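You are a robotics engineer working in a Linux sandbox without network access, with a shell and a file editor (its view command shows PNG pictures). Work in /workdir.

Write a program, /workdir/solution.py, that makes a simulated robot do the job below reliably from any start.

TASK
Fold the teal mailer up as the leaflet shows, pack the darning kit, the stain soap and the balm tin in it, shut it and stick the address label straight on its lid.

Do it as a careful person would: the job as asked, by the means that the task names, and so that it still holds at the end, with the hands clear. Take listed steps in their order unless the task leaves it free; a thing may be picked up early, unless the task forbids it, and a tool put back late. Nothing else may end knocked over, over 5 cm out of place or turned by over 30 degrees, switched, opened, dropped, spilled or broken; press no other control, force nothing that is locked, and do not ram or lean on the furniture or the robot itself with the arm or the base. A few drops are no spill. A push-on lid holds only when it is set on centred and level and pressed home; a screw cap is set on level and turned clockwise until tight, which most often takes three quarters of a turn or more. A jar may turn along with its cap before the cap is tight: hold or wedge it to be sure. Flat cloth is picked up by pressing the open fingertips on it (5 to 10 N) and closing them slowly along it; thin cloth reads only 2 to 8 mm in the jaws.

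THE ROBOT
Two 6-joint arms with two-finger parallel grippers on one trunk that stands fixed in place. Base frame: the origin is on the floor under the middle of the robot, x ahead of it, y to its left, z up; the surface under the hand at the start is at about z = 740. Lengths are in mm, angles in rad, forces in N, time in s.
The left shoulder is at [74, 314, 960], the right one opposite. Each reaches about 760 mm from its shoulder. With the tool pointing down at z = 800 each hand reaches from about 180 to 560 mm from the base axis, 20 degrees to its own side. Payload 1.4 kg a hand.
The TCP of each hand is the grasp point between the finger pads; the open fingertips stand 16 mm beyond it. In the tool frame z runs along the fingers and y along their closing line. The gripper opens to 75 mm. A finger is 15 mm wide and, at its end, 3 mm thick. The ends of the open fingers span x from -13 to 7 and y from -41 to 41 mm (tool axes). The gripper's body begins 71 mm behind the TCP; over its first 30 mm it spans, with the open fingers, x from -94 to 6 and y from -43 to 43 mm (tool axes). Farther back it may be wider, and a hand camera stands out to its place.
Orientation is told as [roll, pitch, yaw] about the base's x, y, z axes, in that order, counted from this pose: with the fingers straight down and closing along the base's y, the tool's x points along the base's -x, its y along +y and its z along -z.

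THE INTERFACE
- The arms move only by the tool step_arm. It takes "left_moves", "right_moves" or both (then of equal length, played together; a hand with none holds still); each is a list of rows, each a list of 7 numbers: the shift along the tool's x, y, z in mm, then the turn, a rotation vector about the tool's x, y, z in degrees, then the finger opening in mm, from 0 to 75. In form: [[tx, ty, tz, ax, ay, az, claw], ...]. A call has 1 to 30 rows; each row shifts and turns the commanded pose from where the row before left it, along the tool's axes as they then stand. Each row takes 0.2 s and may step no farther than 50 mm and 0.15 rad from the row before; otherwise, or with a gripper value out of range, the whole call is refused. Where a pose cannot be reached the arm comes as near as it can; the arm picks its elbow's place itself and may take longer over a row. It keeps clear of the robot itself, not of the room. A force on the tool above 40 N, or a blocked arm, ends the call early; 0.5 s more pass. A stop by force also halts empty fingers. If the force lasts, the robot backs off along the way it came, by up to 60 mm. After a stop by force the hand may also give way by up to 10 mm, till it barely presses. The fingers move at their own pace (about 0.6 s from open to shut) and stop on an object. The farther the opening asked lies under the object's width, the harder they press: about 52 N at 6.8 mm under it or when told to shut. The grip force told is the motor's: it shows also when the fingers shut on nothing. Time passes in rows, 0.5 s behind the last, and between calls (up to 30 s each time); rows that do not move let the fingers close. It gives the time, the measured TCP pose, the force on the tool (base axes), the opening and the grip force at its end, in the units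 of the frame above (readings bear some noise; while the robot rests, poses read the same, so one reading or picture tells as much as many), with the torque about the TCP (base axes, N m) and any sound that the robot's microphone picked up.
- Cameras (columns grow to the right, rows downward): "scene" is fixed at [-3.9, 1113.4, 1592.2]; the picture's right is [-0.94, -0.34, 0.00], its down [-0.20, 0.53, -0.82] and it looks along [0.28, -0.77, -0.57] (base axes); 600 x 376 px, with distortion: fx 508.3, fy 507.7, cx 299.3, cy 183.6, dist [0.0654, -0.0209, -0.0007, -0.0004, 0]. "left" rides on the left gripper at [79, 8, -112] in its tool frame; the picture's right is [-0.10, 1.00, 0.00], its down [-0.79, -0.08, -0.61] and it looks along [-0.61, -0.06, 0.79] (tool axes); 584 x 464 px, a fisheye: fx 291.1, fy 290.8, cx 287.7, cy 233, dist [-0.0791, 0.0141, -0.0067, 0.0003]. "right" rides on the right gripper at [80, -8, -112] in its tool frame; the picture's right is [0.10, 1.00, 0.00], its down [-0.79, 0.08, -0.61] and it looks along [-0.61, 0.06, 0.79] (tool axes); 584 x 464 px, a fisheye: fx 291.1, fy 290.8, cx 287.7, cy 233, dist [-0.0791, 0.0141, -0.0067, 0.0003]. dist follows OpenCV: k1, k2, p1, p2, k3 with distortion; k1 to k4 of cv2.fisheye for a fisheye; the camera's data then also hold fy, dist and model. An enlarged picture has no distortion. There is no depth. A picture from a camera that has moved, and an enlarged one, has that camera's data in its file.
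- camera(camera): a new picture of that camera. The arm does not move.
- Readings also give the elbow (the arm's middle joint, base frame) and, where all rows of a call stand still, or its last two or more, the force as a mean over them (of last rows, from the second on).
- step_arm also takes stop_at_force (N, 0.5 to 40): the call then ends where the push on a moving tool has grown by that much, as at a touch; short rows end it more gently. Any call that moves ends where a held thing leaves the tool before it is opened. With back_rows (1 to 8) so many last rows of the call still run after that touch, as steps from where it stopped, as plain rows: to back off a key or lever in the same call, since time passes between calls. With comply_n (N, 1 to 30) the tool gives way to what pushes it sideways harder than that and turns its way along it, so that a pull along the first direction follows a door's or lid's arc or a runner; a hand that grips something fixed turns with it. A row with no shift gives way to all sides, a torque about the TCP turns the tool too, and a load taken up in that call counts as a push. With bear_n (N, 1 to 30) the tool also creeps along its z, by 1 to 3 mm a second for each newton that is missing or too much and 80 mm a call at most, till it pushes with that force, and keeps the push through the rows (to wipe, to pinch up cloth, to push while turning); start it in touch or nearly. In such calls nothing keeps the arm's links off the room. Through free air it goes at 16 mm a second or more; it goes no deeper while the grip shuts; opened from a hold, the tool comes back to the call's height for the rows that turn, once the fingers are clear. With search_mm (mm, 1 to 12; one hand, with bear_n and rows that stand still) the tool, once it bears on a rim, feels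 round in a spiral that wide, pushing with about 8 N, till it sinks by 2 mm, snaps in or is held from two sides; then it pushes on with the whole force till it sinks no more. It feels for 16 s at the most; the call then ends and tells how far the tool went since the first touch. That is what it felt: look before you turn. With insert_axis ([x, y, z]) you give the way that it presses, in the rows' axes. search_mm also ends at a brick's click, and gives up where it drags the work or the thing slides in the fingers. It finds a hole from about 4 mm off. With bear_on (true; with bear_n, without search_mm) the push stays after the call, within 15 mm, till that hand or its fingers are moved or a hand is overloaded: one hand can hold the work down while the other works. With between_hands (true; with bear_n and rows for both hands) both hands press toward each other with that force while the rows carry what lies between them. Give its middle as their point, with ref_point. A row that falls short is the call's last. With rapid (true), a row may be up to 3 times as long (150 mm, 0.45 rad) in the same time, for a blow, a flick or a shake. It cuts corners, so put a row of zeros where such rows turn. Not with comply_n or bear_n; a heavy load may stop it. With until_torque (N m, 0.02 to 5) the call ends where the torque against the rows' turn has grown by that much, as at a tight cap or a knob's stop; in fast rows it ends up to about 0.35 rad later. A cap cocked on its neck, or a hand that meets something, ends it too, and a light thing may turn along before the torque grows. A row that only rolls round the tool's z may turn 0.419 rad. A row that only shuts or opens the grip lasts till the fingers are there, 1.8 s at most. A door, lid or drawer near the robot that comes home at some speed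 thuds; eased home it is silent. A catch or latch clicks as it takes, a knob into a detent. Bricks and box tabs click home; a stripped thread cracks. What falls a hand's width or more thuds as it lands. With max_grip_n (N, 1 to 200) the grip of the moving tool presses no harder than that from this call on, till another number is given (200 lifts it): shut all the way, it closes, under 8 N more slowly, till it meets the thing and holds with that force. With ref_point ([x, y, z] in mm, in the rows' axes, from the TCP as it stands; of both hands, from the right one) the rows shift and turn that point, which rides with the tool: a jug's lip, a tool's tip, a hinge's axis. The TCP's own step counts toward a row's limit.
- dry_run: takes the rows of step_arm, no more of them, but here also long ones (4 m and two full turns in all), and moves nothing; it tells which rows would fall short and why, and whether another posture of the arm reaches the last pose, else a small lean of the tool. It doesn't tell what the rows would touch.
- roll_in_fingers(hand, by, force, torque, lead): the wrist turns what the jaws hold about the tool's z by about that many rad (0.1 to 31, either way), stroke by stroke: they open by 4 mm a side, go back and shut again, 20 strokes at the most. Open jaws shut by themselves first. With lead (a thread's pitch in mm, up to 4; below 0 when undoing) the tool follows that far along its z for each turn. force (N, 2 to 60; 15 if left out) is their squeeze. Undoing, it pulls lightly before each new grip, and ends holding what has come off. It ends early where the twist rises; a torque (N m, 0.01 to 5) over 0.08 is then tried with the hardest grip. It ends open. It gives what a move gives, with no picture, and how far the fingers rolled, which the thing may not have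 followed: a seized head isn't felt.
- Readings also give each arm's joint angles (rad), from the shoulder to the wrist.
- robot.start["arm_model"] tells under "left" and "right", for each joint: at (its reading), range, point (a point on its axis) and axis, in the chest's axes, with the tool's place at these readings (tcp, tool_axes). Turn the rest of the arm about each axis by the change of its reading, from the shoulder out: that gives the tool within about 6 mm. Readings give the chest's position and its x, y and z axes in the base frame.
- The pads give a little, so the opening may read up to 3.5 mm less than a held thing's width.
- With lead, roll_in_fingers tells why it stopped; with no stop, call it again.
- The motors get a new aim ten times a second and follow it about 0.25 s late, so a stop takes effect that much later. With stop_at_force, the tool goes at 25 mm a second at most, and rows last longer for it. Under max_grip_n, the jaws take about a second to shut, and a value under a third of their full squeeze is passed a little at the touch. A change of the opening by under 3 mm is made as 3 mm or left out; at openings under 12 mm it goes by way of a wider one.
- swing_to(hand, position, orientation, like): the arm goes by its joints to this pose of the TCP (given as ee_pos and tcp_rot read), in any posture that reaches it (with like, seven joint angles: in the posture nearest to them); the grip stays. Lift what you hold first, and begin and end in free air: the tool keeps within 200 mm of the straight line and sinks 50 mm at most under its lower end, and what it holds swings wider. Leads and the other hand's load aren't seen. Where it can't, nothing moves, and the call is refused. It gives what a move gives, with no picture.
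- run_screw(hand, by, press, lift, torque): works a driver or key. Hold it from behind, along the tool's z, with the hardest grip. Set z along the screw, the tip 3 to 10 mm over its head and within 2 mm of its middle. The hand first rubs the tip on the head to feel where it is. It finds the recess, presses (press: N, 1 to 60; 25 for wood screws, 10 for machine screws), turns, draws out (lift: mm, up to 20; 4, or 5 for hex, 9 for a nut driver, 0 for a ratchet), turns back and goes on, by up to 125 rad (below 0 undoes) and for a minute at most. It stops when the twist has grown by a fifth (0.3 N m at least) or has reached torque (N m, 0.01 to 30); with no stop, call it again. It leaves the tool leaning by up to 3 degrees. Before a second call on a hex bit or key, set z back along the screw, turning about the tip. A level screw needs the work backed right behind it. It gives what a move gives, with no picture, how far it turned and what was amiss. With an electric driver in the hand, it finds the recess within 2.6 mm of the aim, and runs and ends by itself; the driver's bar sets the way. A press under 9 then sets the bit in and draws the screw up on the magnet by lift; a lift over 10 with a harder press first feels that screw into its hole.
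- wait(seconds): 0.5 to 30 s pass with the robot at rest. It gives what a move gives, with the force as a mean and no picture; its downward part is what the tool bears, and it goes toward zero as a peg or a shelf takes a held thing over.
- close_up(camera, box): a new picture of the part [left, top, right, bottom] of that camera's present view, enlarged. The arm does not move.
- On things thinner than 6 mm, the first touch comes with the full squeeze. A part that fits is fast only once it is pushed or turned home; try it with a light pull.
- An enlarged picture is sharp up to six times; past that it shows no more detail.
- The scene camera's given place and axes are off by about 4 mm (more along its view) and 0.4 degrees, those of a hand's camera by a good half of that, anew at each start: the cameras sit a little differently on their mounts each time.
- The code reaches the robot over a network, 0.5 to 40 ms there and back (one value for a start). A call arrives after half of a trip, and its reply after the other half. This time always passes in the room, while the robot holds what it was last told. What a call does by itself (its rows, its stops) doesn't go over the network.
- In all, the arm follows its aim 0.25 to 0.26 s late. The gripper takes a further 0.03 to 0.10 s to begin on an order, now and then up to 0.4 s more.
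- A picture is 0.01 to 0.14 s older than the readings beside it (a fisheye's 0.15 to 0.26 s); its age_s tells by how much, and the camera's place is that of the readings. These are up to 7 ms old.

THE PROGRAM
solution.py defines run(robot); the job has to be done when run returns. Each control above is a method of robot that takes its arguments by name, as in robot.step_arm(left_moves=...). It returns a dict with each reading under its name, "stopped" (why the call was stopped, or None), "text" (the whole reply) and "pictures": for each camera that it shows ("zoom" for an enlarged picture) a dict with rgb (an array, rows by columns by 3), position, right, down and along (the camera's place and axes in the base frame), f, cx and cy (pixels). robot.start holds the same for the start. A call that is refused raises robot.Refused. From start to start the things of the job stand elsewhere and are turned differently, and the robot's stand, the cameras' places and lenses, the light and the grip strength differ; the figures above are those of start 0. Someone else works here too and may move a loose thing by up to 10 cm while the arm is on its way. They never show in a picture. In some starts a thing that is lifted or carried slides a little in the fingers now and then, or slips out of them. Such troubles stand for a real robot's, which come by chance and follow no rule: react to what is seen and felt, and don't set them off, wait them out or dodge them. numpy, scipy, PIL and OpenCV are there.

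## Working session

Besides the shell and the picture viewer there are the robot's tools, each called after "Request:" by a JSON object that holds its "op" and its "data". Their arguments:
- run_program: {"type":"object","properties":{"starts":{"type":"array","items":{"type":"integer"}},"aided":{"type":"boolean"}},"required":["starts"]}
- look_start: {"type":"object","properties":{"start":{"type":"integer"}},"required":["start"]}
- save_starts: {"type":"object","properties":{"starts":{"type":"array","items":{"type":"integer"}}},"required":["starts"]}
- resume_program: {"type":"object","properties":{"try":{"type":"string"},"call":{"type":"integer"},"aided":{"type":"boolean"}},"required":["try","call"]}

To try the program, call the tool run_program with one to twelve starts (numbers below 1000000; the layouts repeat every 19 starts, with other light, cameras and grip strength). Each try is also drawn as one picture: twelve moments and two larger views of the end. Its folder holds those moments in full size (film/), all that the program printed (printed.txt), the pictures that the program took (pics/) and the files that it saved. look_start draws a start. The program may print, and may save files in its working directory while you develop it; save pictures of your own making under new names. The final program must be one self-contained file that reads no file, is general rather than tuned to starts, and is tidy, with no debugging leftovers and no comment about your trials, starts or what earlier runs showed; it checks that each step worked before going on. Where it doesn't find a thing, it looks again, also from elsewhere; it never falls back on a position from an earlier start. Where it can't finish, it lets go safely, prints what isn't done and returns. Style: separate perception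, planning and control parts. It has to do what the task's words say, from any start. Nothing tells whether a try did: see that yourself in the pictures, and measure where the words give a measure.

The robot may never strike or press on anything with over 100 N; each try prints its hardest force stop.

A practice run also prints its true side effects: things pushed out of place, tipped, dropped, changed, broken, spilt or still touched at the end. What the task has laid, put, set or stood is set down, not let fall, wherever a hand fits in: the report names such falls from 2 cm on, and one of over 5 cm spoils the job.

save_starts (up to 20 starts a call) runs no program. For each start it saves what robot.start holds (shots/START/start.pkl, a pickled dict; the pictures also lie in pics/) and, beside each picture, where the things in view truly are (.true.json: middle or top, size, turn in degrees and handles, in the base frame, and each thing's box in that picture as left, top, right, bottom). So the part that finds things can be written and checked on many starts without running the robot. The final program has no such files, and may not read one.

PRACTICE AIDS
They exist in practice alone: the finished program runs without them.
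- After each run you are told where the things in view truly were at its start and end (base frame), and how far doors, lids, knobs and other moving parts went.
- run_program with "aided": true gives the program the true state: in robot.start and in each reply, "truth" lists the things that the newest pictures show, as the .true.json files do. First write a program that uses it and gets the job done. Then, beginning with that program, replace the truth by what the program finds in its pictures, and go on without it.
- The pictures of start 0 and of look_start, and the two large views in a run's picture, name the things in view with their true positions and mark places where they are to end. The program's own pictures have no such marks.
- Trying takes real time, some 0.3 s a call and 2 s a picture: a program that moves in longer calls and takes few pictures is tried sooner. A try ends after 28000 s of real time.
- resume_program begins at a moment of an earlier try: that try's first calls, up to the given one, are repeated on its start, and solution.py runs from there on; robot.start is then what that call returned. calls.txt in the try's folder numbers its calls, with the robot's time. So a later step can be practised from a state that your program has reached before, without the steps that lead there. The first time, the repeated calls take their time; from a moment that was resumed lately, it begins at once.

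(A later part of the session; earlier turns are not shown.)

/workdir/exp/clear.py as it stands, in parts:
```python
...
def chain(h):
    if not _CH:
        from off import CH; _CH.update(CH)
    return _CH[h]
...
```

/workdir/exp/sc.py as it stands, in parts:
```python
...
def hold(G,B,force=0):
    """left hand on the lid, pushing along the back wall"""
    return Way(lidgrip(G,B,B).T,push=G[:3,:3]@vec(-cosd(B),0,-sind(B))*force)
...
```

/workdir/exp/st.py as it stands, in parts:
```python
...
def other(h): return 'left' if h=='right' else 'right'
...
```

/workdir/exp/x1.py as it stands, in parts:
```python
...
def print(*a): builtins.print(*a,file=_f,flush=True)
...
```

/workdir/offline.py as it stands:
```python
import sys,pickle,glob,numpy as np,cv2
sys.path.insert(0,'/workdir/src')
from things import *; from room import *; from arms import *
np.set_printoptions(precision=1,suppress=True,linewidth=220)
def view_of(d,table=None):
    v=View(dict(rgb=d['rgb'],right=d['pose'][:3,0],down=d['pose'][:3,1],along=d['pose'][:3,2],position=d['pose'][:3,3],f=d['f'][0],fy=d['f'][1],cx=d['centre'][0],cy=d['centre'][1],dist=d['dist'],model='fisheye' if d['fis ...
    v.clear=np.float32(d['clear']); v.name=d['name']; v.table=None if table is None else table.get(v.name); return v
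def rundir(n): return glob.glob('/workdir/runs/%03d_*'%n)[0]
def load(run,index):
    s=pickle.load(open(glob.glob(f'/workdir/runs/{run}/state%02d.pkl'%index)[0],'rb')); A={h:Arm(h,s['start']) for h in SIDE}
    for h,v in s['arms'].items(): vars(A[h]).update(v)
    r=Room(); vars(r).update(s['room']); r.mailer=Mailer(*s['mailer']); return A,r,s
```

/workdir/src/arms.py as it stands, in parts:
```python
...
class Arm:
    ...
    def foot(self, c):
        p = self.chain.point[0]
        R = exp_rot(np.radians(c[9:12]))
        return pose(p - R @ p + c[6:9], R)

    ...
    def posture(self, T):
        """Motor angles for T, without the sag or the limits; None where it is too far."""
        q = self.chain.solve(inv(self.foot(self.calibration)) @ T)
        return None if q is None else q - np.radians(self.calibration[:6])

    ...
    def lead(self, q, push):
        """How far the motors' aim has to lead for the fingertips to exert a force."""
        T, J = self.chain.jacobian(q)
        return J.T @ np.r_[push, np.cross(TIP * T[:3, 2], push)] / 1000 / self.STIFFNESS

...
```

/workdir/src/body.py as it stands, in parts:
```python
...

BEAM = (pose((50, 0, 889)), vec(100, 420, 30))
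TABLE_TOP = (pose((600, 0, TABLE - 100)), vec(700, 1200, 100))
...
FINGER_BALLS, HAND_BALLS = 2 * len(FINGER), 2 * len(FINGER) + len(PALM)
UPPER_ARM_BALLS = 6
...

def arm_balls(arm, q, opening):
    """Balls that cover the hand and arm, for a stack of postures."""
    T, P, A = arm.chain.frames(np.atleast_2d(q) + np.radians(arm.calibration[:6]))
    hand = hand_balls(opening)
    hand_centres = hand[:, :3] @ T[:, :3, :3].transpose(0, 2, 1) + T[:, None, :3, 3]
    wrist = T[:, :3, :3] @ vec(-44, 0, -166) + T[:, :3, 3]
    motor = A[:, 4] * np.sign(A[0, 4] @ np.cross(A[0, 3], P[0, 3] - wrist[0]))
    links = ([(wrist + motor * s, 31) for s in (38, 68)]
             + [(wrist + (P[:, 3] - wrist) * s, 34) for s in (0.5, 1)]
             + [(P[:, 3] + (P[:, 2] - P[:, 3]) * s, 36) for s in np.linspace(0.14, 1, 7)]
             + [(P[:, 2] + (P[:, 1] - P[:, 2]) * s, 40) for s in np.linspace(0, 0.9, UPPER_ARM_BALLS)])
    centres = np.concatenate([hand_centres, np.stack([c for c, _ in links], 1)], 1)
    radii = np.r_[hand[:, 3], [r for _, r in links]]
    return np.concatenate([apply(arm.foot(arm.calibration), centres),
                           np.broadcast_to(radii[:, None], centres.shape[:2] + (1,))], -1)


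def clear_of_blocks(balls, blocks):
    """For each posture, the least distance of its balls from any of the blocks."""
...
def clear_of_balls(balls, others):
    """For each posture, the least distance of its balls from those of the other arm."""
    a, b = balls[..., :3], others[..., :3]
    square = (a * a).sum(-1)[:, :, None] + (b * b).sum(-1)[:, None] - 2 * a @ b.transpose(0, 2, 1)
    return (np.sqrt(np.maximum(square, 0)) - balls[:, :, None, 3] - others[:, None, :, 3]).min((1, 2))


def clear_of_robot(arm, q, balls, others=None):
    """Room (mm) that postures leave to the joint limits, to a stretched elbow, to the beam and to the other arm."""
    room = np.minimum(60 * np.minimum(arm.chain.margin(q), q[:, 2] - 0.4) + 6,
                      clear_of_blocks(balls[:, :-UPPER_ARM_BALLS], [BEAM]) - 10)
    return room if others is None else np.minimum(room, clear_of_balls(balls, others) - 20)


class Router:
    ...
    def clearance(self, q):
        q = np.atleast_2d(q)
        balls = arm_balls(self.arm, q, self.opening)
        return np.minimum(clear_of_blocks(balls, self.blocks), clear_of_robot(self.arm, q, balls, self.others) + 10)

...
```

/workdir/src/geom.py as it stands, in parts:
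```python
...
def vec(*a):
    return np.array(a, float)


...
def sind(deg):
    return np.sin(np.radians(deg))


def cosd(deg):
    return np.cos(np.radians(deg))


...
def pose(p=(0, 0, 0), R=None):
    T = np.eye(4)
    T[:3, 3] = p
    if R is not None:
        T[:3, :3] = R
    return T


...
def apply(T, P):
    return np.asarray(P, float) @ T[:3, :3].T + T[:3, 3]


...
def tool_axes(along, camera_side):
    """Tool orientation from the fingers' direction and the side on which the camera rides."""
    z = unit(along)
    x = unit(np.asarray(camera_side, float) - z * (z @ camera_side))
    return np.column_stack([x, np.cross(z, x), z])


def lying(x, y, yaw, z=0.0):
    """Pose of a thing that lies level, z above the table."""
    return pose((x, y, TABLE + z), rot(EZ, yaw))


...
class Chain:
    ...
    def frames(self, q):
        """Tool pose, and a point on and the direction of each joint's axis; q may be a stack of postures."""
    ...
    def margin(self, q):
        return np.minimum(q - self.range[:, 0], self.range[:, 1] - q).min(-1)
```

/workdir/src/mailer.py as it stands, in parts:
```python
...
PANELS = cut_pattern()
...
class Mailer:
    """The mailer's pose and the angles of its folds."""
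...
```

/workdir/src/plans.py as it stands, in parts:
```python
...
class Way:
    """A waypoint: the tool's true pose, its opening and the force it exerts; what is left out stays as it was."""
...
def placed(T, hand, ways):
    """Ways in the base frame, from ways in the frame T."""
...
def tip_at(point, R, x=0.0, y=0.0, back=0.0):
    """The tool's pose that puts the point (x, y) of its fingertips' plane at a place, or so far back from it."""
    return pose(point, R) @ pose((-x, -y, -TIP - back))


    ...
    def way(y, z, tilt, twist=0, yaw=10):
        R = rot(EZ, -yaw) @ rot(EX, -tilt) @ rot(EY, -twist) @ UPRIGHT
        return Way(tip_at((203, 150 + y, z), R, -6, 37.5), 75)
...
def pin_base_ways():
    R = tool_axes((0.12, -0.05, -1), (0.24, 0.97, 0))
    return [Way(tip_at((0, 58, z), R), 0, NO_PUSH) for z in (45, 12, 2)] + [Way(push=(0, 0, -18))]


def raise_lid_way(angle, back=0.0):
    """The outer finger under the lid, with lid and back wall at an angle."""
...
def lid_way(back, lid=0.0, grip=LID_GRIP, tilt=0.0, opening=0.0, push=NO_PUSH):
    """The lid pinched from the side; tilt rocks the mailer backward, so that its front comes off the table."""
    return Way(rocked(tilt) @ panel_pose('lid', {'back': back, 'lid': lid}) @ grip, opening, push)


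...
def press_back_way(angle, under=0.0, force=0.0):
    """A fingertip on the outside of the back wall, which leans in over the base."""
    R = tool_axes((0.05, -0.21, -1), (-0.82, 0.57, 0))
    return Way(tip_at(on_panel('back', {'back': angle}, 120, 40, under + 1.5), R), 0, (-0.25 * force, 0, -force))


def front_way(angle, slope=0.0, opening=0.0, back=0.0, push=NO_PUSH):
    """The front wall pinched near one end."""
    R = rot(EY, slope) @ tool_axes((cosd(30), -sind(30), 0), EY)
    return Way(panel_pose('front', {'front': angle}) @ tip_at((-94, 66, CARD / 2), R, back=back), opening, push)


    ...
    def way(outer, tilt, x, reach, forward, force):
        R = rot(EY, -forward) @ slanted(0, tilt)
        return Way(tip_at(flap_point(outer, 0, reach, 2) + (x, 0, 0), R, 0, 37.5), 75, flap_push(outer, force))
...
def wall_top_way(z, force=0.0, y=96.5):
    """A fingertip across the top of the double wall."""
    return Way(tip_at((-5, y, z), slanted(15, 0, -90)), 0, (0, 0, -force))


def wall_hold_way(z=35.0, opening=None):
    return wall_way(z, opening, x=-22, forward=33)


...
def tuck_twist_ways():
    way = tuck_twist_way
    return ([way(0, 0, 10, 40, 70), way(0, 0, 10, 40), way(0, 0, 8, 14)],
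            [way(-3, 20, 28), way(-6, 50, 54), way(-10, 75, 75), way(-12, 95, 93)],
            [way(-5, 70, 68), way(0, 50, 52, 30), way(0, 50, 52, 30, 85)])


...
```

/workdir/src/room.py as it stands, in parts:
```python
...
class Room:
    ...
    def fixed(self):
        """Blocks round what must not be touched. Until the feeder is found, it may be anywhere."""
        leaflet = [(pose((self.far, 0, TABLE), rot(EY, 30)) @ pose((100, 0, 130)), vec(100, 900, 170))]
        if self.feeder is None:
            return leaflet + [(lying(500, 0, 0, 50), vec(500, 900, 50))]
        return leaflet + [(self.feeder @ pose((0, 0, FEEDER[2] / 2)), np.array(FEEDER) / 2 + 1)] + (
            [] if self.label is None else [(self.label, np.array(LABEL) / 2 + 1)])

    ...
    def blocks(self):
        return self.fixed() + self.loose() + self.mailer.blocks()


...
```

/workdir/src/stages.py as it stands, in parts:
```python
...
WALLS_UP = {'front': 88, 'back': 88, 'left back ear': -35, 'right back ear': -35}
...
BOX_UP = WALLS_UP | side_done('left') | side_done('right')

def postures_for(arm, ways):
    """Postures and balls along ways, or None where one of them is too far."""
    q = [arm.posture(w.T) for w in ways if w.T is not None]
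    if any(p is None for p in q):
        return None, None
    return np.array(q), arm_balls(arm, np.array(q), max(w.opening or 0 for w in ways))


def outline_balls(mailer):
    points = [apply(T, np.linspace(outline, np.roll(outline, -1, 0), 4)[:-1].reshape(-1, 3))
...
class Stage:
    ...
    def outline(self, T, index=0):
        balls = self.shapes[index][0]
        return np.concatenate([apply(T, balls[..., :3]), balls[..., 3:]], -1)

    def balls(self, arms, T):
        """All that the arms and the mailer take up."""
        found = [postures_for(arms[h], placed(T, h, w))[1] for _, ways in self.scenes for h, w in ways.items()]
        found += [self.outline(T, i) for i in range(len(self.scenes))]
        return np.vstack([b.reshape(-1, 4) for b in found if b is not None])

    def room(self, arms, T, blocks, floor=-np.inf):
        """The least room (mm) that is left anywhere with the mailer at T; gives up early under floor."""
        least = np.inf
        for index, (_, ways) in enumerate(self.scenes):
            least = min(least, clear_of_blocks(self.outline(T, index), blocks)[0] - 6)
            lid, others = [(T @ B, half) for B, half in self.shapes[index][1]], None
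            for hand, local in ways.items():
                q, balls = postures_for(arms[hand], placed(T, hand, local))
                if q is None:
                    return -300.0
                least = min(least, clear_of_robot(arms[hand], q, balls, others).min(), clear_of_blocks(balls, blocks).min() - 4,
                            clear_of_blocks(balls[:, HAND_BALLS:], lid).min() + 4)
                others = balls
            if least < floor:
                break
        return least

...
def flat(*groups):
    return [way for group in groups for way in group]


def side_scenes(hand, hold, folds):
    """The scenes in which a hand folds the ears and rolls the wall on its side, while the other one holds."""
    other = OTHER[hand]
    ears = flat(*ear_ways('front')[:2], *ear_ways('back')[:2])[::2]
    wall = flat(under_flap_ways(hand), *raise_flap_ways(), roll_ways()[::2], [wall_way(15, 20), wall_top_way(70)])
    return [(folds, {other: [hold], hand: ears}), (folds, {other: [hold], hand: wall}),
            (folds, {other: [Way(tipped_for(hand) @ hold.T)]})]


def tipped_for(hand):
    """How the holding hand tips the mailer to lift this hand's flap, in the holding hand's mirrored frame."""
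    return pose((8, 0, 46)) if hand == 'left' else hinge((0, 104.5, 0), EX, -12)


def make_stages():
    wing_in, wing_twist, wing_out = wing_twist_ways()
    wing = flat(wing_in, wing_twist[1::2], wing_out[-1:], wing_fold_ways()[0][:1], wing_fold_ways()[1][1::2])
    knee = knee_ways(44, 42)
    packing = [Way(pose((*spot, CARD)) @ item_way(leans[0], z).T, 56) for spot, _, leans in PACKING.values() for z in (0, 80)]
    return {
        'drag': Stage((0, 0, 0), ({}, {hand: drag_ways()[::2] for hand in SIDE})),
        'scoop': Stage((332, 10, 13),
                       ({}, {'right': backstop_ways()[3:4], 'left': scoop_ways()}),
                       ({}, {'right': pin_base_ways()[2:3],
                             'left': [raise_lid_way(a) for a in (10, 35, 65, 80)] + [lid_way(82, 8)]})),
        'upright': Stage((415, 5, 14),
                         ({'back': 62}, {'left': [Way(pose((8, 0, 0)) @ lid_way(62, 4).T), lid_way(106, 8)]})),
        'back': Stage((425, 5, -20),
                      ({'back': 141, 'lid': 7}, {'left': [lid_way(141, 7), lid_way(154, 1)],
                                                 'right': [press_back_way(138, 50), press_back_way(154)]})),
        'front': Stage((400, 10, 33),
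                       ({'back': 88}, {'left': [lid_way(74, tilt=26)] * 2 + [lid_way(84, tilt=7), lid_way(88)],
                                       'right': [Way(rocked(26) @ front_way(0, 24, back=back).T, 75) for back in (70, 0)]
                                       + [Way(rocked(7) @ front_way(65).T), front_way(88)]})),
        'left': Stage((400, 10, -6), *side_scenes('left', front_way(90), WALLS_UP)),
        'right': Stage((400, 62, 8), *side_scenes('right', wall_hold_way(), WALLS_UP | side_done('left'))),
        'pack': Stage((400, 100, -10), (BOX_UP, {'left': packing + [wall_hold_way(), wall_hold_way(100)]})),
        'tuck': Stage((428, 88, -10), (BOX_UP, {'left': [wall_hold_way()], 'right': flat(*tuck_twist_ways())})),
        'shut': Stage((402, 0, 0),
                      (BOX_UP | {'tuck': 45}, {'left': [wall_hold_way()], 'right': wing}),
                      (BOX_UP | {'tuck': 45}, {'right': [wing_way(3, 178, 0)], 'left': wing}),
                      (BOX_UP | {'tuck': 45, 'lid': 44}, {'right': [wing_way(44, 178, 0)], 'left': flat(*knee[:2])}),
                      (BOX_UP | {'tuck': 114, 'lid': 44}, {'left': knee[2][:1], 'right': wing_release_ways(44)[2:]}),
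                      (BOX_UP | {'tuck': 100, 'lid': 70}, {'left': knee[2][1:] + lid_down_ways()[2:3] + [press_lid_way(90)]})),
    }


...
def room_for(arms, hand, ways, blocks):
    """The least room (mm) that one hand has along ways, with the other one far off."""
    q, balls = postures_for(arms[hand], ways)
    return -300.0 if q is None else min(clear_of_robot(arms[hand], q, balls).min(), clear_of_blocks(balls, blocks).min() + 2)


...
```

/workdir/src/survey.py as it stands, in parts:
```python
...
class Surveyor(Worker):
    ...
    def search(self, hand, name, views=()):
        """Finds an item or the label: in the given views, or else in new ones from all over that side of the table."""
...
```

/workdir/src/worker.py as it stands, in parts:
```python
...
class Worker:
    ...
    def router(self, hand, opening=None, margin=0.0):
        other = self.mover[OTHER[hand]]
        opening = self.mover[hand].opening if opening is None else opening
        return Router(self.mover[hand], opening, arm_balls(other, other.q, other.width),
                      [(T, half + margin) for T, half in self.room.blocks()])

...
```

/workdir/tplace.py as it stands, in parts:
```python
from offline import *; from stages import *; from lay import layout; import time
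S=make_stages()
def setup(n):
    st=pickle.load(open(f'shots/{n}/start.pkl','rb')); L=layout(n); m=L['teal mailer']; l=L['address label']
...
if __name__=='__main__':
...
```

```bash
cd /workdir && cat > /tmp/g5.py <<'E'
import sys,re; sys.path.insert(0,'/workdir')
from offline import *
from scipy.optimize import minimize
np.set_printoptions(suppress=True,precision=1,linewidth=170)
st=pickle.load(open('shots/9/start.pkl','rb')); A={h:Arm(h,st) for h in SIDE}
D=pickle.load(open('runs/100_start9/guard.pkl','rb'))
B=[(pose((55,0,821)),vec(106,428,26))]
def own(a,Q):
    b=arm_balls(a,np.array(Q),0); T,P,Ax=a.chain.frames(np.array(Q)); hb=b[:,:HAND_BALLS]
    ua=clear_of_balls(hb,b[:,-UPPER_ARM_BALLS:]); sh=np.linalg.norm(hb[...,:3]-P[:,1][:,None],axis=-1)-hb[...,3]
    ft=clear_of_balls(hb,np.array([[[*a.chain.point[0][:2],z,0] for z in (860,890,920)]]))
    return np.c_[clear_of_blocks(b[:,:-6],B),ua,sh.min(1),ft]
H=[];F=[]
for h,Q,t in D:
    m=re.search(r'\(row (\d+): ([^;]*)',t); a=A[h]
    if m is None: F.append(own(a,Q[::3]).min(0)); continue
    k=int(m.group(1))-2
    if k<1: continue
    H.append(own(a,Q[k:k+1])[0])
H=np.array(H);F=np.array(F)
print(H[H[:,0]>16]); print(np.sort(F,0)[:8]); print(np.percentile(H[H[:,0]<16,0],(5,50,90,95,100)))
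E
python3 /tmp/g5.py
```

```text
[[ 18.3 149.2 200.  187.4]
 [105.5   5.1  49.8  86.4]
 [113.1   6.7  65.  101.7]
 [112.1  11.5  48.6  88.1]
 [119.3  11.1  43.3  75.6]
 [ 17.3  99.6 129.7 120.3]
 [ 80.9   7.5  66.3 101.1]
 [ 86.5   9.6  66.8 101.3]
 [ 88.1  16.5  48.2  81.4]
 [156.5 196.3 282.  317.3]
 [ 16.8 194.7 248.8 232.3]
 [105.9   4.5  60.3 100.4]
 [ 49.4  -3.9  86.  106. ]
 [ 17.2 185.9 247.5 239.3]
 [ 93.5  18.5  53.5  84.9]
 [ 38.   13.   49.7  76.3]
 [ 82.8   7.3  53.2  90.7]
 [122.6  13.   59.7  78.6]
 [ 87.3   3.5  41.7  71.8]
 [124.3  -2.3  74.7 108.8]
 [ 63.6  12.7  60.5  84.6]
 [103.2   7.1  70.4 109.5]
 [ 67.5   9.8  48.4  75.5]
 [ 19.2 222.4 308.5 311.9]
 [ 97.4  -7.4  61.6 105.8]
 [ 17.9 150.4 202.1 191.5]
 [ 70.7   4.8  49.9  85.7]
 [ 19.5 221.9 305.  303.5]]
[[-3.1 -3.  40.9 64.4]
 [-3.1 -1.8 50.  71.6]
 [-2.7 -1.6 54.9 71.9]
 [-2.   5.5 55.7 72.9]
 [-1.1  6.9 56.5 73.8]
 [-0.7  7.3 59.  74.1]
 [-0.3  7.4 60.2 75.8]
 [ 0.   8.7 60.3 76.4]]
[-4.8  3.   9.7 12.7 15.7]
```

```bash
cd /workdir && python3 - <<'E'
import re
def sub(f,a,b,n=1):
    s=open(f).read(); assert a in s,(f,a); open(f,'w').write(s.replace(a,b) if n==0 else s.replace(a,b,n))
B='src/body.py'
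sub(B,"BEAM = (pose((50, 0, 889)), vec(100, 420, 30))","BEAM = (pose((55, 0, 821)), vec(106, 428, 26))")
sub(B,'''def arm_balls(arm, q, opening):
    """Balls that cover the hand and arm, for a stack of postures."""
    T, P, A = arm.chain.frames(np.atleast_2d(q) + np.radians(arm.calibration[:6]))
''','''def arm_balls(arm, q, opening, calibrated=True):
    """Balls that cover the hand and arm, for a stack of postures: where they truly are, or where the robot takes them to be."""
    calibration = arm.calibration * calibrated
    T, P, A = arm.chain.frames(np.atleast_2d(q) + np.radians(calibration[:6]))
''')
sub(B,"apply(arm.foot(arm.calibration), centres)","apply(arm.foot(calibration), centres)")
sub(B,'''def clear_of_robot(arm, q, balls, others=None):
    """Room (mm) that postures leave to the joint limits, to a stretched elbow, to the beam and to the other arm."""
    room = np.minimum(60 * np.minimum(arm.chain.margin(q), q[:, 2] - 0.4) + 6,
                      clear_of_blocks(balls[:, :-UPPER_ARM_BALLS], [BEAM]) - 10)
    return room if others is None else np.minimum(room, clear_of_balls(balls, others) - 20)
''','''def clear_of_robot(arm, q, opening):
    """Room (mm) that the motors' aims leave to the joint limits, to a stretched elbow, to the beam and to the upper arm."""
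    lower, upper = np.split(arm_balls(arm, q, opening, calibrated=False), [-UPPER_ARM_BALLS], 1)
    return np.min([60 * np.minimum(arm.chain.margin(q), q[:, 2] - 0.4) + 6, clear_of_blocks(lower, [BEAM]) - 8,
                   clear_of_balls(lower[:, :HAND_BALLS], upper) - 14], 0)


def taken_up(arm, q, aim, opening):
    """Balls round an arm where it is and where its motors aim; the robot keeps the other arm off the latter."""
    return np.concatenate([arm_balls(arm, q, opening), arm_balls(arm, aim, opening, calibrated=False)[:, FINGER_BALLS:]], 1)
''')
sub(B,"return np.minimum(clear_of_blocks(balls, self.blocks), clear_of_robot(self.arm, q, balls, self.others) + 10)",
"""return np.min([clear_of_blocks(balls, self.blocks), clear_of_robot(self.arm, q, self.opening) + 6,
                       clear_of_balls(balls, self.others) - 10], 0)""")
sub('src/worker.py',"arm_balls(other, other.q, other.width)","taken_up(other, other.q, other.command_q, other.width)")
S='src/stages.py'
sub(S,'''def postures_for(arm, ways):
    """Postures and balls along ways, or None where one of them is too far."""
    q = [arm.posture(w.T) for w in ways if w.T is not None]
    if any(p is None for p in q):
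        return None, None
    return np.array(q), arm_balls(arm, np.array(q), max(w.opening or 0 for w in ways))
''','''def postures_for(arm, ways):
    """The postures along ways, the motors' aims for them and the widest opening; None where one of them is too far."""
    ways = [w for w in ways if w.T is not None]
    postures = [arm.posture(w.T) for w in ways]
    if any(q is None for q in postures):
        return None
    aims = [q + arm.lead(q, w.push) if w.push is not None and w.push.any() else q for q, w in zip(postures, ways)]
    return np.array(postures), np.array(aims), max(w.opening or 0 for w in ways)
''')
sub(S,'''        found = [postures_for(arms[h], placed(T, h, w))[1] for _, ways in self.scenes for h, w in ways.items()]
        found += [self.outline(T, i) for i in range(len(self.scenes))]
        return np.vstack([b.reshape(-1, 4) for b in found if b is not None])
''','''        found = [self.outline(T, i) for i in range(len(self.scenes))]
        for hand, local in (part for _, ways in self.scenes for part in ways.items()):
            if postures := postures_for(arms[hand], placed(T, hand, local)):
                found.append(arm_balls(arms[hand], *postures[::2]))
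        return np.vstack([balls.reshape(-1, 4) for balls in found])
''')
sub(S,'''                q, balls = postures_for(arms[hand], placed(T, hand, local))
                if q is None:
                    return -300.0
                least = min(least, clear_of_robot(arms[hand], q, balls, others).min(), clear_of_blocks(balls, blocks).min() - 4,
                            clear_of_blocks(balls[:, HAND_BALLS:], lid).min() + 4)
                others = balls
''','''                arm, postures = arms[hand], postures_for(arms[hand], placed(T, hand, local))
                if postures is None:
                    return -300.0
                q, aims, opening = postures
                balls = arm_balls(arm, q, opening)
                least = min(least, clear_of_robot(arm, aims, opening).min(), clear_of_blocks(balls, blocks).min() - 4,
                            clear_of_blocks(balls[:, HAND_BALLS:], lid).min() + 4)
                if others is not None:
                    least = min(least, clear_of_balls(balls, others).min() - 20)
                others = taken_up(arm, *postures) if len(q) == 1 else balls
''')
sub(S,'''    q, balls = postures_for(arms[hand], ways)
    return -300.0 if q is None else min(clear_of_robot(arms[hand], q, balls).min(), clear_of_blocks(balls, blocks).min() + 2)
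''','''    arm, postures = arms[hand], postures_for(arms[hand], ways)
    if postures is None:
        return -300.0
    q, aims, opening = postures
    return min(clear_of_robot(arm, aims, opening).min(), clear_of_blocks(arm_balls(arm, q, opening), blocks).min() + 2)
''')
sub(S,"(folds, {other: [Way(tipped_for(hand) @ hold.T)]})]","(folds, {other: [Way(tipped_for(hand) @ hold.T)]})]")
sub(S,"def make_stages():\n",'''def holding(way, force):
    return Way(way.T, way.opening, (0, 0, -force))


def make_stages():
''')
sub(S,"'right': pin_base_ways()[2:3],","'right': [holding(pin_base_ways()[2], 18)],")
sub(S,"press_back_way(154)]","press_back_way(154, force=30)]")
sub(S,"side_scenes('left', front_way(90), WALLS_UP)","side_scenes('left', holding(front_way(90), 14), WALLS_UP)")
sub(S,"side_scenes('right', wall_hold_way(), WALLS_UP","side_scenes('right', holding(wall_hold_way(), 14), WALLS_UP")
sub(S,"(BOX_UP, {'left': [wall_hold_way()], 'right': flat(*tuck_twist_ways())})","(BOX_UP, {'left': [holding(wall_hold_way(), 22)], 'right': flat(*tuck_twist_ways())})")
sub(S,"{'left': [wall_hold_way()], 'right': wing}","{'left': [holding(wall_hold_way(), 18)], 'right': wing}")
sub(S,"wall_top_way(70)])","wall_top_way(70, 20)])")
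E
grep -n "clear_of_robot\|postures_for\|arm_balls" src/*.py hooks.py dev.py; time python3 tplace.py 2>&1
```

```text
src/body.py:23:def arm_balls(arm, q, opening, calibrated=True):
src/body.py:59:def clear_of_robot(arm, q, opening):
src/body.py:61:    lower, upper = np.split(arm_balls(arm, q, opening, calibrated=False), [-UPPER_ARM_BALLS], 1)
src/body.py:68:    return np.concatenate([arm_balls(arm, q, opening), arm_balls(arm, aim, opening, calibrated=False)[:, FINGER_BALLS:]], 1)
src/body.py:80:        balls = arm_balls(self.arm, q, self.opening)
src/body.py:81:        return np.min([clear_of_blocks(balls, self.blocks), clear_of_robot(self.arm, q, self.opening) + 6,
src/eyes.py:61:        view.hide(np.vstack([arm_balls(arm, arm.q, arm.width)[0] for arm in self.mover.arms.values()]))
src/stages.py:18:def postures_for(arm, ways):
src/stages.py:54:            if postures := postures_for(arms[hand], placed(T, hand, local)):
src/stages.py:55:                found.append(arm_balls(arms[hand], *postures[::2]))
src/stages.py:65:                arm, postures = arms[hand], postures_for(arms[hand], placed(T, hand, local))
src/stages.py:69:                balls = arm_balls(arm, q, opening)
src/stages.py:70:                least = min(least, clear_of_robot(arm, aims, opening).min(), clear_of_blocks(balls, blocks).min() - 4,
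src/stages.py:169:    arm, postures = arms[hand], postures_for(arms[hand], ways)
src/stages.py:173:    return min(clear_of_robot(arm, aims, opening).min(), clear_of_blocks(arm_balls(arm, q, opening), blocks).min() + 2)
   drag                scoop               upright             back                front               left                right               pack                tuck                shut                
 0 302,  48,  3: 49    301,   5,  5: 19    415,   5, 14: 36    425,   5,-20: 22    400,  10, 33: 15    400,  10, -6: 17    416,  58, 10: 14    400, 100,-10: 35    428,  88,-10: 17    410,  -2, -2: 14     6s
 1 378,  95,  9: 51    332,  10, 13: 25    415,   5, 14: 36    425,   5,-20: 22    400,  10, 33: 15    400,  10, -6: 17    412,  56,  9: 12    400, 100,-10: 35    428,  88,-10: 17    410,  -2, -2: 14     5s
 2 359, -86,-20: 40    313,  18,  3: 19    415,   5, 14: 36    425,   5,-20: 22    400,  10, 33: 15    400,  10, -6: 17    416,  56, 10: 14    400, 100,-10: 35    428,  88,-10: 17    410,  -2, -2: 14     6s
 3 234, -29,-12:-37    234, -29,-12:-18*   415,   5, 14: 36    425,   5,-20: 22    400,  10, 33: 15    400,  10, -6: 17    408,  38,  7: 11    400, 100,-10: 35    428,  88,-10: 17    410,  -2, -2: 14     5s
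 4 416,  38, 23: 23    332,  10, 13: 25    412,  31, 17: 14    385,  10,-20: 20    394,  20, 35: 14    396,  15, -6: 17    409, 116,  9:  5    400, 100,-10: 35    428,  88,-10: 17    410,  -2, -2: 14     10s
 5 240, -27, -4: -3    240, -27, -4:-17*   415,   5, 14: 27    425,   5,-20: 22    400,  10, 33: 15    400,  10, -6: 17    411,  74,  9: 10    400, 100,-10: 35    428,  88,-10: 17    410,  -2, -2: 14     5s
 6 407,  39,-19: 41    325,   8, 10: 22    415,   5, 14: 36    425,   5,-20: 22    400,  10, 33: 15    400,  10, -6: 17    416,  60, 10: 14    400, 100,-10: 35    428,  88,-10: 17    410,  -2, -2: 14     6s
 7 406,  30, 20:-12    332,  10, 13: 15    400,   7,  8: 15    425,   5,-20: 22    361,  21, 22: 16    400,  10, -6: 17    405, 137,  7: -0    400, 100,-10: 35    428,  88,-10: 18    410,  -2, -2: 14     6s
 8 375,  11,-17: 43    311,  12,  7: 20    415,   5, 14: 36    425,   5,-20: 22    400,  10, 33: 15    400,  10, -6: 17    416,  88, 11: 11    400, 100,-10: 35    428,  88,-10: 17    410,  -2, -2: 14     6s
 9 436,  37,-14: 46    332,  10, 13: 25    415,   5, 14: 36    425,   5,-20: 22    400,  10, 33: 15    400,  10, -6: 17    420,  72, 10: 12    400, 100,-10: 35    428,  88,-10: 17    411,   0, -0: 15     4s
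10 355,-101, 13: -3    327,  11, 12: 23    415,   5, 14: 36    425,   5,-20: 22    400,  10, 33: 15    400,  10, -6: 17    416,  60, 10: 14    400, 100,-10: 35    428,  88,-10: 17    410,  -2, -2: 14     5s
11 428, -69, 14:  8    332,  10, 13: 25    415,   5, 14: 36    425,   5,-20: 22    400,  10, 33: 15    400,  10, -6: 17    416,  60, 10: 14    400, 100,-10: 35    428,  88,-10: 17    410,  -2, -2: 14     4s
12 419, -77, 21: 28    332,  10, 13: 24    415,   5, 14: 36    425,   5,-20: 22    400,  10, 33: 15    400,  10, -6: 17    416,  60, 10: 14    400, 100,-10: 35    428,  88,-10: 17    411,   0, -0: 15     4s
13 304, -39,-15: 23    275,  14, -1: 15    415,   5, 14: 36    425,   5,-20: 22    400,  10, 33: 15    400,  10, -6: 17    416,  58, 10: 14    400, 100,-10: 35    428,  88,-10: 17    410,  -2, -2: 14     6s
14 366,-116, 28: 32    295,  -8, 19: 15    415,   5, 14: 36    425,   5,-20: 22    400,  10, 33: 15    400,  10, -6: 17    415,  55, 10: 14    400, 100,-10: 35    428,  88,-10: 17    410,  -2, -2: 14     5s
15 394, -38,  9: 51    332,  10, 13: 25    415,   5, 14: 36    425,   5,-20: 22    400,  10, 33: 15    400,  10, -6: 17    416,  57, 10: 14    400, 100,-10: 35    428,  88,-10: 17    410,  -2, -2: 14     4s
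16 356, 133,-19: 41    283,  25,  2: 15    403,  10, 12: 14    425,   5,-20: 22    368,   1, 21: 14    400,  10, -6: 17    414, 172, 11:  2    400, 100,-10: 35    428,  88,-10: 17    409,  -3, -2: 15     7s
17 261,  33, 25:-40    261,  33, 25: -2*   406,  40, 15: 14    415,  51,-14: 20    390,  42, 29: 14    390,  36, -5: 18    411, 149,  9:  2    400, 100,-10: 35    428,  88,-10: 17    410,  -2, -2: 14     10s
18 269,   0,-15:-12    269,   0,-15:  8*   415,   5, 14: 36    425,   5,-20: 22    400,  10, 33: 15    400,  10, -6: 17    416,  60, 10: 14    400, 100,-10: 35    428,  88,-10: 17    410,  -2, -2: 14     5s
real	1m50.243s
user	1m48.641s
sys	0m1.544s
```

```bash
cd /workdir && cat > /tmp/why.py <<'E'
import sys; sys.path.insert(0,'/workdir')
from tplace import *
def why(A,st,T,blocks,lim=10):
    for si,(_,ways) in enumerate(st.scenes):
        others=None
        print(' scene',si,'outline %.0f'%(clear_of_blocks(st.outline(T,si),blocks)[0]-6))
        for h,local in ways.items():
            a=A[h]; p=postures_for(a,placed(T,h,local))
            if p is None: print(h,'far'); continue
            q,aims,o=p; b=arm_balls(a,q,o); lo,up=np.split(arm_balls(a,aims,o,False),[-6],1)
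            lid=[(T@B,hf) for B,hf in st.shapes[si][1]]
            R={'joint':60*np.minimum(a.chain.margin(aims),aims[:,2]-.4)+6,'beam':clear_of_blocks(lo,[BEAM])-8,'self':clear_of_balls(lo[:,:HAND_BALLS],up)-14,'blocks':clear_of_blocks(b,blocks)-4,'lid':clear_of_blocks(b[:,HAND_BALLS:],lid)+4}
            if others is not None: R['other']=clear_of_balls(b,others)-20
            others=taken_up(a,*p) if len(q)==1 else b
            for k,v in R.items():
                if v.min()<lim:
                    i=v.argmin(); e=''
                    if k=='beam': j=np.argmin([clear_of_blocks(lo[i:i+1,j:j+1],[BEAM])[0] for j in range(lo.shape[1])]); e=(j-HAND_BALLS,lo[i,j].round())
                    if k=='joint': e=aims[i].round(2)
                    print('  ',h,k,v.round(),e)
if __name__=='__main__':
  for n in map(int,sys.argv[2:]):
    A,r=setup(n); print(n); why(A,S[sys.argv[1]],r.mailer.T,r.fixed())
E
python3 /tmp/why.py scoop 3 5 17 18; python3 /tmp/why.py drag 7 10
```

```text
3
 scene 0 outline 48
 scene 1 outline 48
   right beam [-18.] (np.int64(-17), array([167., -18., 824.,  16.]))
5
 scene 0 outline 56
 scene 1 outline 56
   right beam [-17.] (np.int64(-17), array([168., -26., 824.,  16.]))
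17
 scene 0 outline 35
 scene 1 outline 35
   right beam [-2.] (np.int64(-17), array([183.,  -6., 815.,  16.]))
   left joint [35.  2. 13. 12. 23.] [-0.1  0.7  2.8 -1.6  0.7  0.7]
18
 scene 0 outline 45
   left joint [10. 17. 19. 13.  8. 82. 41. 43.] [0.5 1.4 0.4 1.4 1.4 0. ]
 scene 1 outline 45
7
 scene 0 outline -12
10
 scene 0 outline -3
```

```bash
cd /workdir && python3 - <<'E'
def sub(f,a,b,n=1):
    s=open(f).read(); assert a in s,(f,a); open(f,'w').write(s.replace(a,b) if n==0 else s.replace(a,b,n))
sub('src/plans.py',"R = tool_axes((0.12, -0.05, -1), (0.24, 0.97, 0))\n    return [Way(tip_at((0, 58, z), R)","R = tool_axes((0.1, -0.05, -1), (0.1, 1, 0))\n    return [Way(tip_at((18, 58, z), R)")
E
python3 /tmp/why.py scoop 3 5 17 18; cat > /tmp/t1.py <<'E'
import sys; sys.path.insert(0,'/tmp')
from why import *
A,r=setup(9); T=lying(332,10,13); why(A,S['scoop'],T,r.fixed(),40)
a=A['right']; q,_,o=postures_for(a,placed(T,'right',pin_base_ways()[2:3])); b=arm_balls(a,q,0)
for back in (70,82,90):
    m=Mailer(T,{'back':back,'lid':8}); print(back,[round(clear_of_blocks(b,[k])[0]) for k in m.blocks()])
print(list(PANELS))
E
python3 /tmp/t1.py; cat src/survey.py src/room.py
```

```text
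3
 scene 0 outline 48
 scene 1 outline 48
   right beam [5.] (np.int64(-8), array([190., -89., 823.,  16.]))
   left other [139.  96.  34.  10.   3.] 
5
 scene 0 outline 56
 scene 1 outline 56
   left other [140.  92.  31.   9.   3.] 
17
 scene 0 outline 35
 scene 1 outline 35
   left joint [35.  2. 13. 12. 23.] [-0.1  0.7  2.8 -1.6  0.7  0.7]
18
 scene 0 outline 45
   left joint [10. 17. 19. 13.  8. 82. 41. 43.] [0.5 1.4 0.4 1.4 1.4 0. ]
 scene 1 outline 45
   left other [136.  95.  33.   8.   3.] 
 scene 0 outline 62
   left joint [39. 45. 48. 45. 41. 71. 53. 53.] [0.2 0.9 1.2 1.  1.4 0.2]
 scene 1 outline 62
   left joint [43. 32. 34. 39. 47.] [ 0.1  0.8  2.3 -1.1  0.7  0.7]
   left other [140.  84.  31.  18.  20.] 
70 [-1, 71, 38, 29, 29, 116, 93, 67, 104, 160, 167, 85, 55, 55, 39, 106, 108]
82 [-1, 71, 37, -11, -11, 116, 86, 50, 104, 160, 167, 85, 55, 39, 39, 106, 108]
90 [-1, 71, 30, -28, -28, 116, 82, 48, 104, 160, 167, 85, 51, 21, 39, 106, 108]
['base', 'front', 'back', 'lid', 'tuck', 'left front ear', 'left back ear', 'left wing', 'left outer', 'left top', 'left inner', 'right front ear', 'right back ear', 'right wing', 'right outer', 'right top', 'right inner']
import numpy as np
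from worker import *


class Surveyor(Worker):
    """Finds the things on the table, and how the hands and cameras truly stand."""

    def find_blank(self):
        views = self.eyes.first_views()
        for attempt in range(3):
            T = rough_blank(views)
            if T is not None:
                return T
            for hand, s in SIDE.items():
                lifted = shifted(self.mover[hand].aim, (0, 0, 20))
                self.mover.go(hand, [lifted, pose((300, s * (330 - 140 * attempt), lifted[2, 3]), DOWN)], rest=2)
            views = [self.eyes.take(name) for name in ('scene', *SIDE)]
        raise Trouble('the flat mailer is not to be seen')

    def sight_blank(self, view, sightings):
        spread = (25, 25, 15, 3, 3, 4) if view.name in SIDE else (20, 20, 8, 1, 1, 3)
        fit = fit_mailer([view], self.room.mailer, spread, {})
        if fit.support > 0.8 and fit.hits.sum() > 90:
            sightings.append(Sighting(view, fit))

    def calibrate(self):
        """Looks at the flat blank from many sides; gives the views that agree with each other."""
        room, eyes = self.room, self.eyes
        for attempt in range(3):
            sightings = []
            for hand in SIDE:
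                self.rest(OTHER[hand])
                self.mover.go(hand, Way(opening=0))
                middle = apply(room.mailer.T, (60, 0, 0))
                points = vantage_points(self.router(hand), middle, (270, 420), (35, 90), 900, attempt)
                for q in most_varied([q for q, _ in points], 10):
                    self.travel(hand, q, rest=2)
                    self.sight_blank(eyes.take(hand), sightings)
            self.rest('right')
            view = eyes.close_up(apply(room.mailer.T, (90, 0, 0)), 330)
            if view is not None:
                self.sight_blank(view, sightings)
            blank, misfits = eyes.calibrate(sightings, room.mailer.T)
            room.mailer = Mailer(blank)
            good = [s.view for s, m in zip(sightings, misfits) if m < 2.5]
            if all(sum(v.name == hand for v in good) >= 7 for hand in SIDE):
                return good
        raise Trouble('the cameras cannot be matched with the arms')

    def search(self, hand, name, views=()):
        """Finds an item or the label: in the given views, or else in new ones from all over that side of the table."""
        for spot in [None] * bool(views) + [(430, 350), (300, 480), (580, 400), (420, 560), (400, 100), (400, -150)]:
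            if spot is not None:
                views = [self.view_from(hand, vec(spot[0], SIDE[hand] * spot[1], TABLE), (330, 420), (55, 90))]
            T = rough_label(views) if name == 'label' else rough_item(views, name)
            if T is not None:
                T, misfit = fit_solid([self.view_from(hand, T[:3, 3], (240, 360), (55, 90))], name, T, 60)
                if misfit < 4:
                    return T
        raise Trouble(f'the {name} is not to be seen')

    def survey(self):
        room = self.room
        room.mailer = Mailer(self.find_blank())
        room.far = apply(room.mailer.T, (316, 0, 0))[0] + 30
        views = self.calibrate()
        self.eyes.learn_table(views, room.mailer.T)
        room.table = bare_table(views)
        room.near, room.far = room.mailer.T[0, 3] - 120, leaflet_foot(room.table, room.mailer.T)
        room.place_label(self.search('right', 'label', views))
        for name in ITEMS:
            room.items[name] = self.search('left', name, views)
import numpy as np
from geom import *
from mailer import *
from body import *
from things import *


def item_block(name, T):
    return T @ pose((0, 0, ITEMS[name][2] / 2)), np.array(ITEMS[name]) / 2


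class Room:
    """What is known of the things on the table."""

    def __init__(self):
        self.mailer = self.label = self.feeder = None
        self.items = {}
        self.table = self.near = self.far = None

    def place_label(self, T):
        self.label, self.feeder = T, T @ pose((FEEDER_BEHIND_LABEL, 0, -FEEDER[2]))

    def fixed(self):
        """Blocks round what must not be touched. Until the feeder is found, it may be anywhere."""
        leaflet = [(pose((self.far, 0, TABLE), rot(EY, 30)) @ pose((100, 0, 130)), vec(100, 900, 170))]
        if self.feeder is None:
            return leaflet + [(lying(500, 0, 0, 50), vec(500, 900, 50))]
        return leaflet + [(self.feeder @ pose((0, 0, FEEDER[2] / 2)), np.array(FEEDER) / 2 + 1)] + (
            [] if self.label is None else [(self.label, np.array(LABEL) / 2 + 1)])

    def loose(self, but=None):
        return [item_block(name, T) for name, T in self.items.items() if name != but]

    def distance(self, name, balls):
        return clear_of_blocks(balls[None], [item_block(name, self.items[name])])[0]

    def blocks(self):
        return self.fixed() + self.loose() + self.mailer.blocks()


def looking(eye, target, side):
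    """The tool's pose that puts its camera at eye, on the given side, with the target clear of the fingers."""
    R = tool_axes(target - eye, side) @ rot(EY, 15)
    return pose(eye - R @ vec(79, 0, -112), R)


def vantage_points(router, target, distances, slopes, count=260, seed=0, size=45.0):
    """Free postures from which the hand's camera sees a target of that size past the other arm: (motor angles, eye)."""
    random, found = np.random.default_rng(seed), []
    for _ in range(count):
        slope, around = random.uniform(*slopes), random.uniform(60, 300)
        eye = target + random.uniform(*distances) * vec(cosd(slope) * cosd(around), cosd(slope) * sind(around), sind(slope))
        turn = random.uniform(70, 290)
        q = router.arm.posture(looking(eye, target, vec(cosd(turn), sind(turn), 0.3)))
        if q is not None and router.arm.chain.margin(q) > 0.2:
            line = np.c_[np.linspace(eye, target, 8)[:-2], np.linspace(10, size, 6)]
            if clear_of_balls(line[None], router.others)[0] > 0:
                found.append((q, eye))
    if not found:
        return []
    room = router.clearance(np.array([q for q, _ in found]))
    return [(q, eye) for (q, eye), r in zip(found, room) if r > 30]


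def most_varied(postures, count):
    """Postures that differ as much as can be, in an order that keeps the ways short."""
    weights, chosen = vec(1.5, 1, 1, 1.5, 1.5, 1), [postures[0]]
    while len(chosen) < min(count, len(postures)):
        chosen.append(max(postures, key=lambda q: min(np.linalg.norm((q - c) * weights) for c in chosen)))
    ordered = [chosen.pop(0)]
    while chosen:
        ordered.append(chosen.pop(int(np.argmin([np.linalg.norm(q - ordered[-1]) for q in chosen]))))
    return ordered
```

```bash
cd /workdir && sed -n 40,70p src/mailer.py; cat > /tmp/t1.py <<'E'
import sys; sys.path.insert(0,'/tmp')
from why import *
A,r=setup(9); a=A['right']
Ts=[lying(*p) for p in ((332,10,13),(234,-29,-12),(240,-27,-4),(261,33,25),(269,0,-15),(300,5,5))]
L=[]
for T in Ts:
    p=postures_for(A['left'],placed(T,'left',[raise_lid_way(65),raise_lid_way(80),lid_way(82,8)])); L.append((arm_balls(A['left'],p[0],p[2]),Mailer(T,{'back':83,'lid':8}).blocks()[2:5]))
def ev(p,v=0):
    x,y,f,i,c=p; R=tool_axes((f,i,-1),(sind(c),cosd(c),0)); out=[]
    for T,(lb,bl) in zip(Ts,L):
        ps=postures_for(a,placed(T,'right',[Way(tip_at((x,y,2),R),0,(0,0,-18))]))
        if ps is None: return -99
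        q,aims,o=ps; b=arm_balls(a,q,0)
        out.append((clear_of_robot(a,aims,0)[0],clear_of_blocks(b,bl)[0]+6,clear_of_balls(lb,taken_up(a,*ps)).min()-20))
    if v: print(np.array(out).round().T)
    return np.min(out)
ev((0,58,.12,-.05,14),1); ev((18,58,.1,-.05,6),1)
rnd=np.random.default_rng(0); best=(-99,None)
for k in range(2500):
    p=np.array([rnd.uniform(-20,40),rnd.uniform(20,80),rnd.uniform(-.2,.4),rnd.uniform(-.5,.3),rnd.uniform(-100,100)]) if k<1200 else best[1]+rnd.normal(size=5)*(5,5,.04,.06,8)
    if not(p[0]<42 and 10<p[1]<85): continue
    e=ev(p)
    if e>best[0]: best=(e,p)
print(best); ev(best[1],1)
E
python3 /tmp/t1.py
```

```text
def panel_pose(name, folds):
    """Where the folds (degrees, by panel) take a panel of the flat blank."""
    parent, point, axis, _ = PANELS[name]
    if parent is None:
        return np.eye(4)
    return panel_pose(parent, folds) @ hinge(point, axis, folds.get(name, 0.0))


class Mailer:
    """The mailer's pose and the angles of its folds."""

    def __init__(self, T, folds=None):
        self.T, self.folds = T, {name: 0.0 for name in PANELS} | (folds or {})

    def changed(self, T=None, folds=None):
        return Mailer(self.T if T is None else T, self.folds | (folds or {}))

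    def poses(self):
        poses = {None: self.T}
        for name, (parent, point, axis, _) in PANELS.items():
            poses[name] = poses[parent] @ hinge(point, axis, self.folds[name])
        return np.array([poses[name] for name in PANELS])

    def blocks(self):
        """Each panel as a thin block: (pose of its middle, half sizes)."""
        blocks = []
        for T, (_, _, _, outline) in zip(self.poses(), PANELS.values()):
            low, high = outline.min(0), outline.max(0)
            blocks.append((T @ pose((low + high) / 2), (high - low + (0, 0, CARD)) / 2))
        return blocks
[[ 58. -18. -17.  -2.  15.  36.]
 [ 21.  48.  46.  20.  48.  31.]
 [ 25.  25.  20.  26.  25.  19.]]
[[64.  5. 14. 24. 36. 66.]
 [-8. 24. 14. -9. 25.  1.]
 [18.  3.  3. 20.  4. 10.]]
(np.float64(2.381215690136912), array([41.6, 22.5,  0.3, -0.2,  0.4]))
[[71.  2. 10. 13. 33. 60.]
 [ 5. 22. 22.  4. 22. 13.]
 [ 7.  5.  3.  7.  5.  6.]]
```

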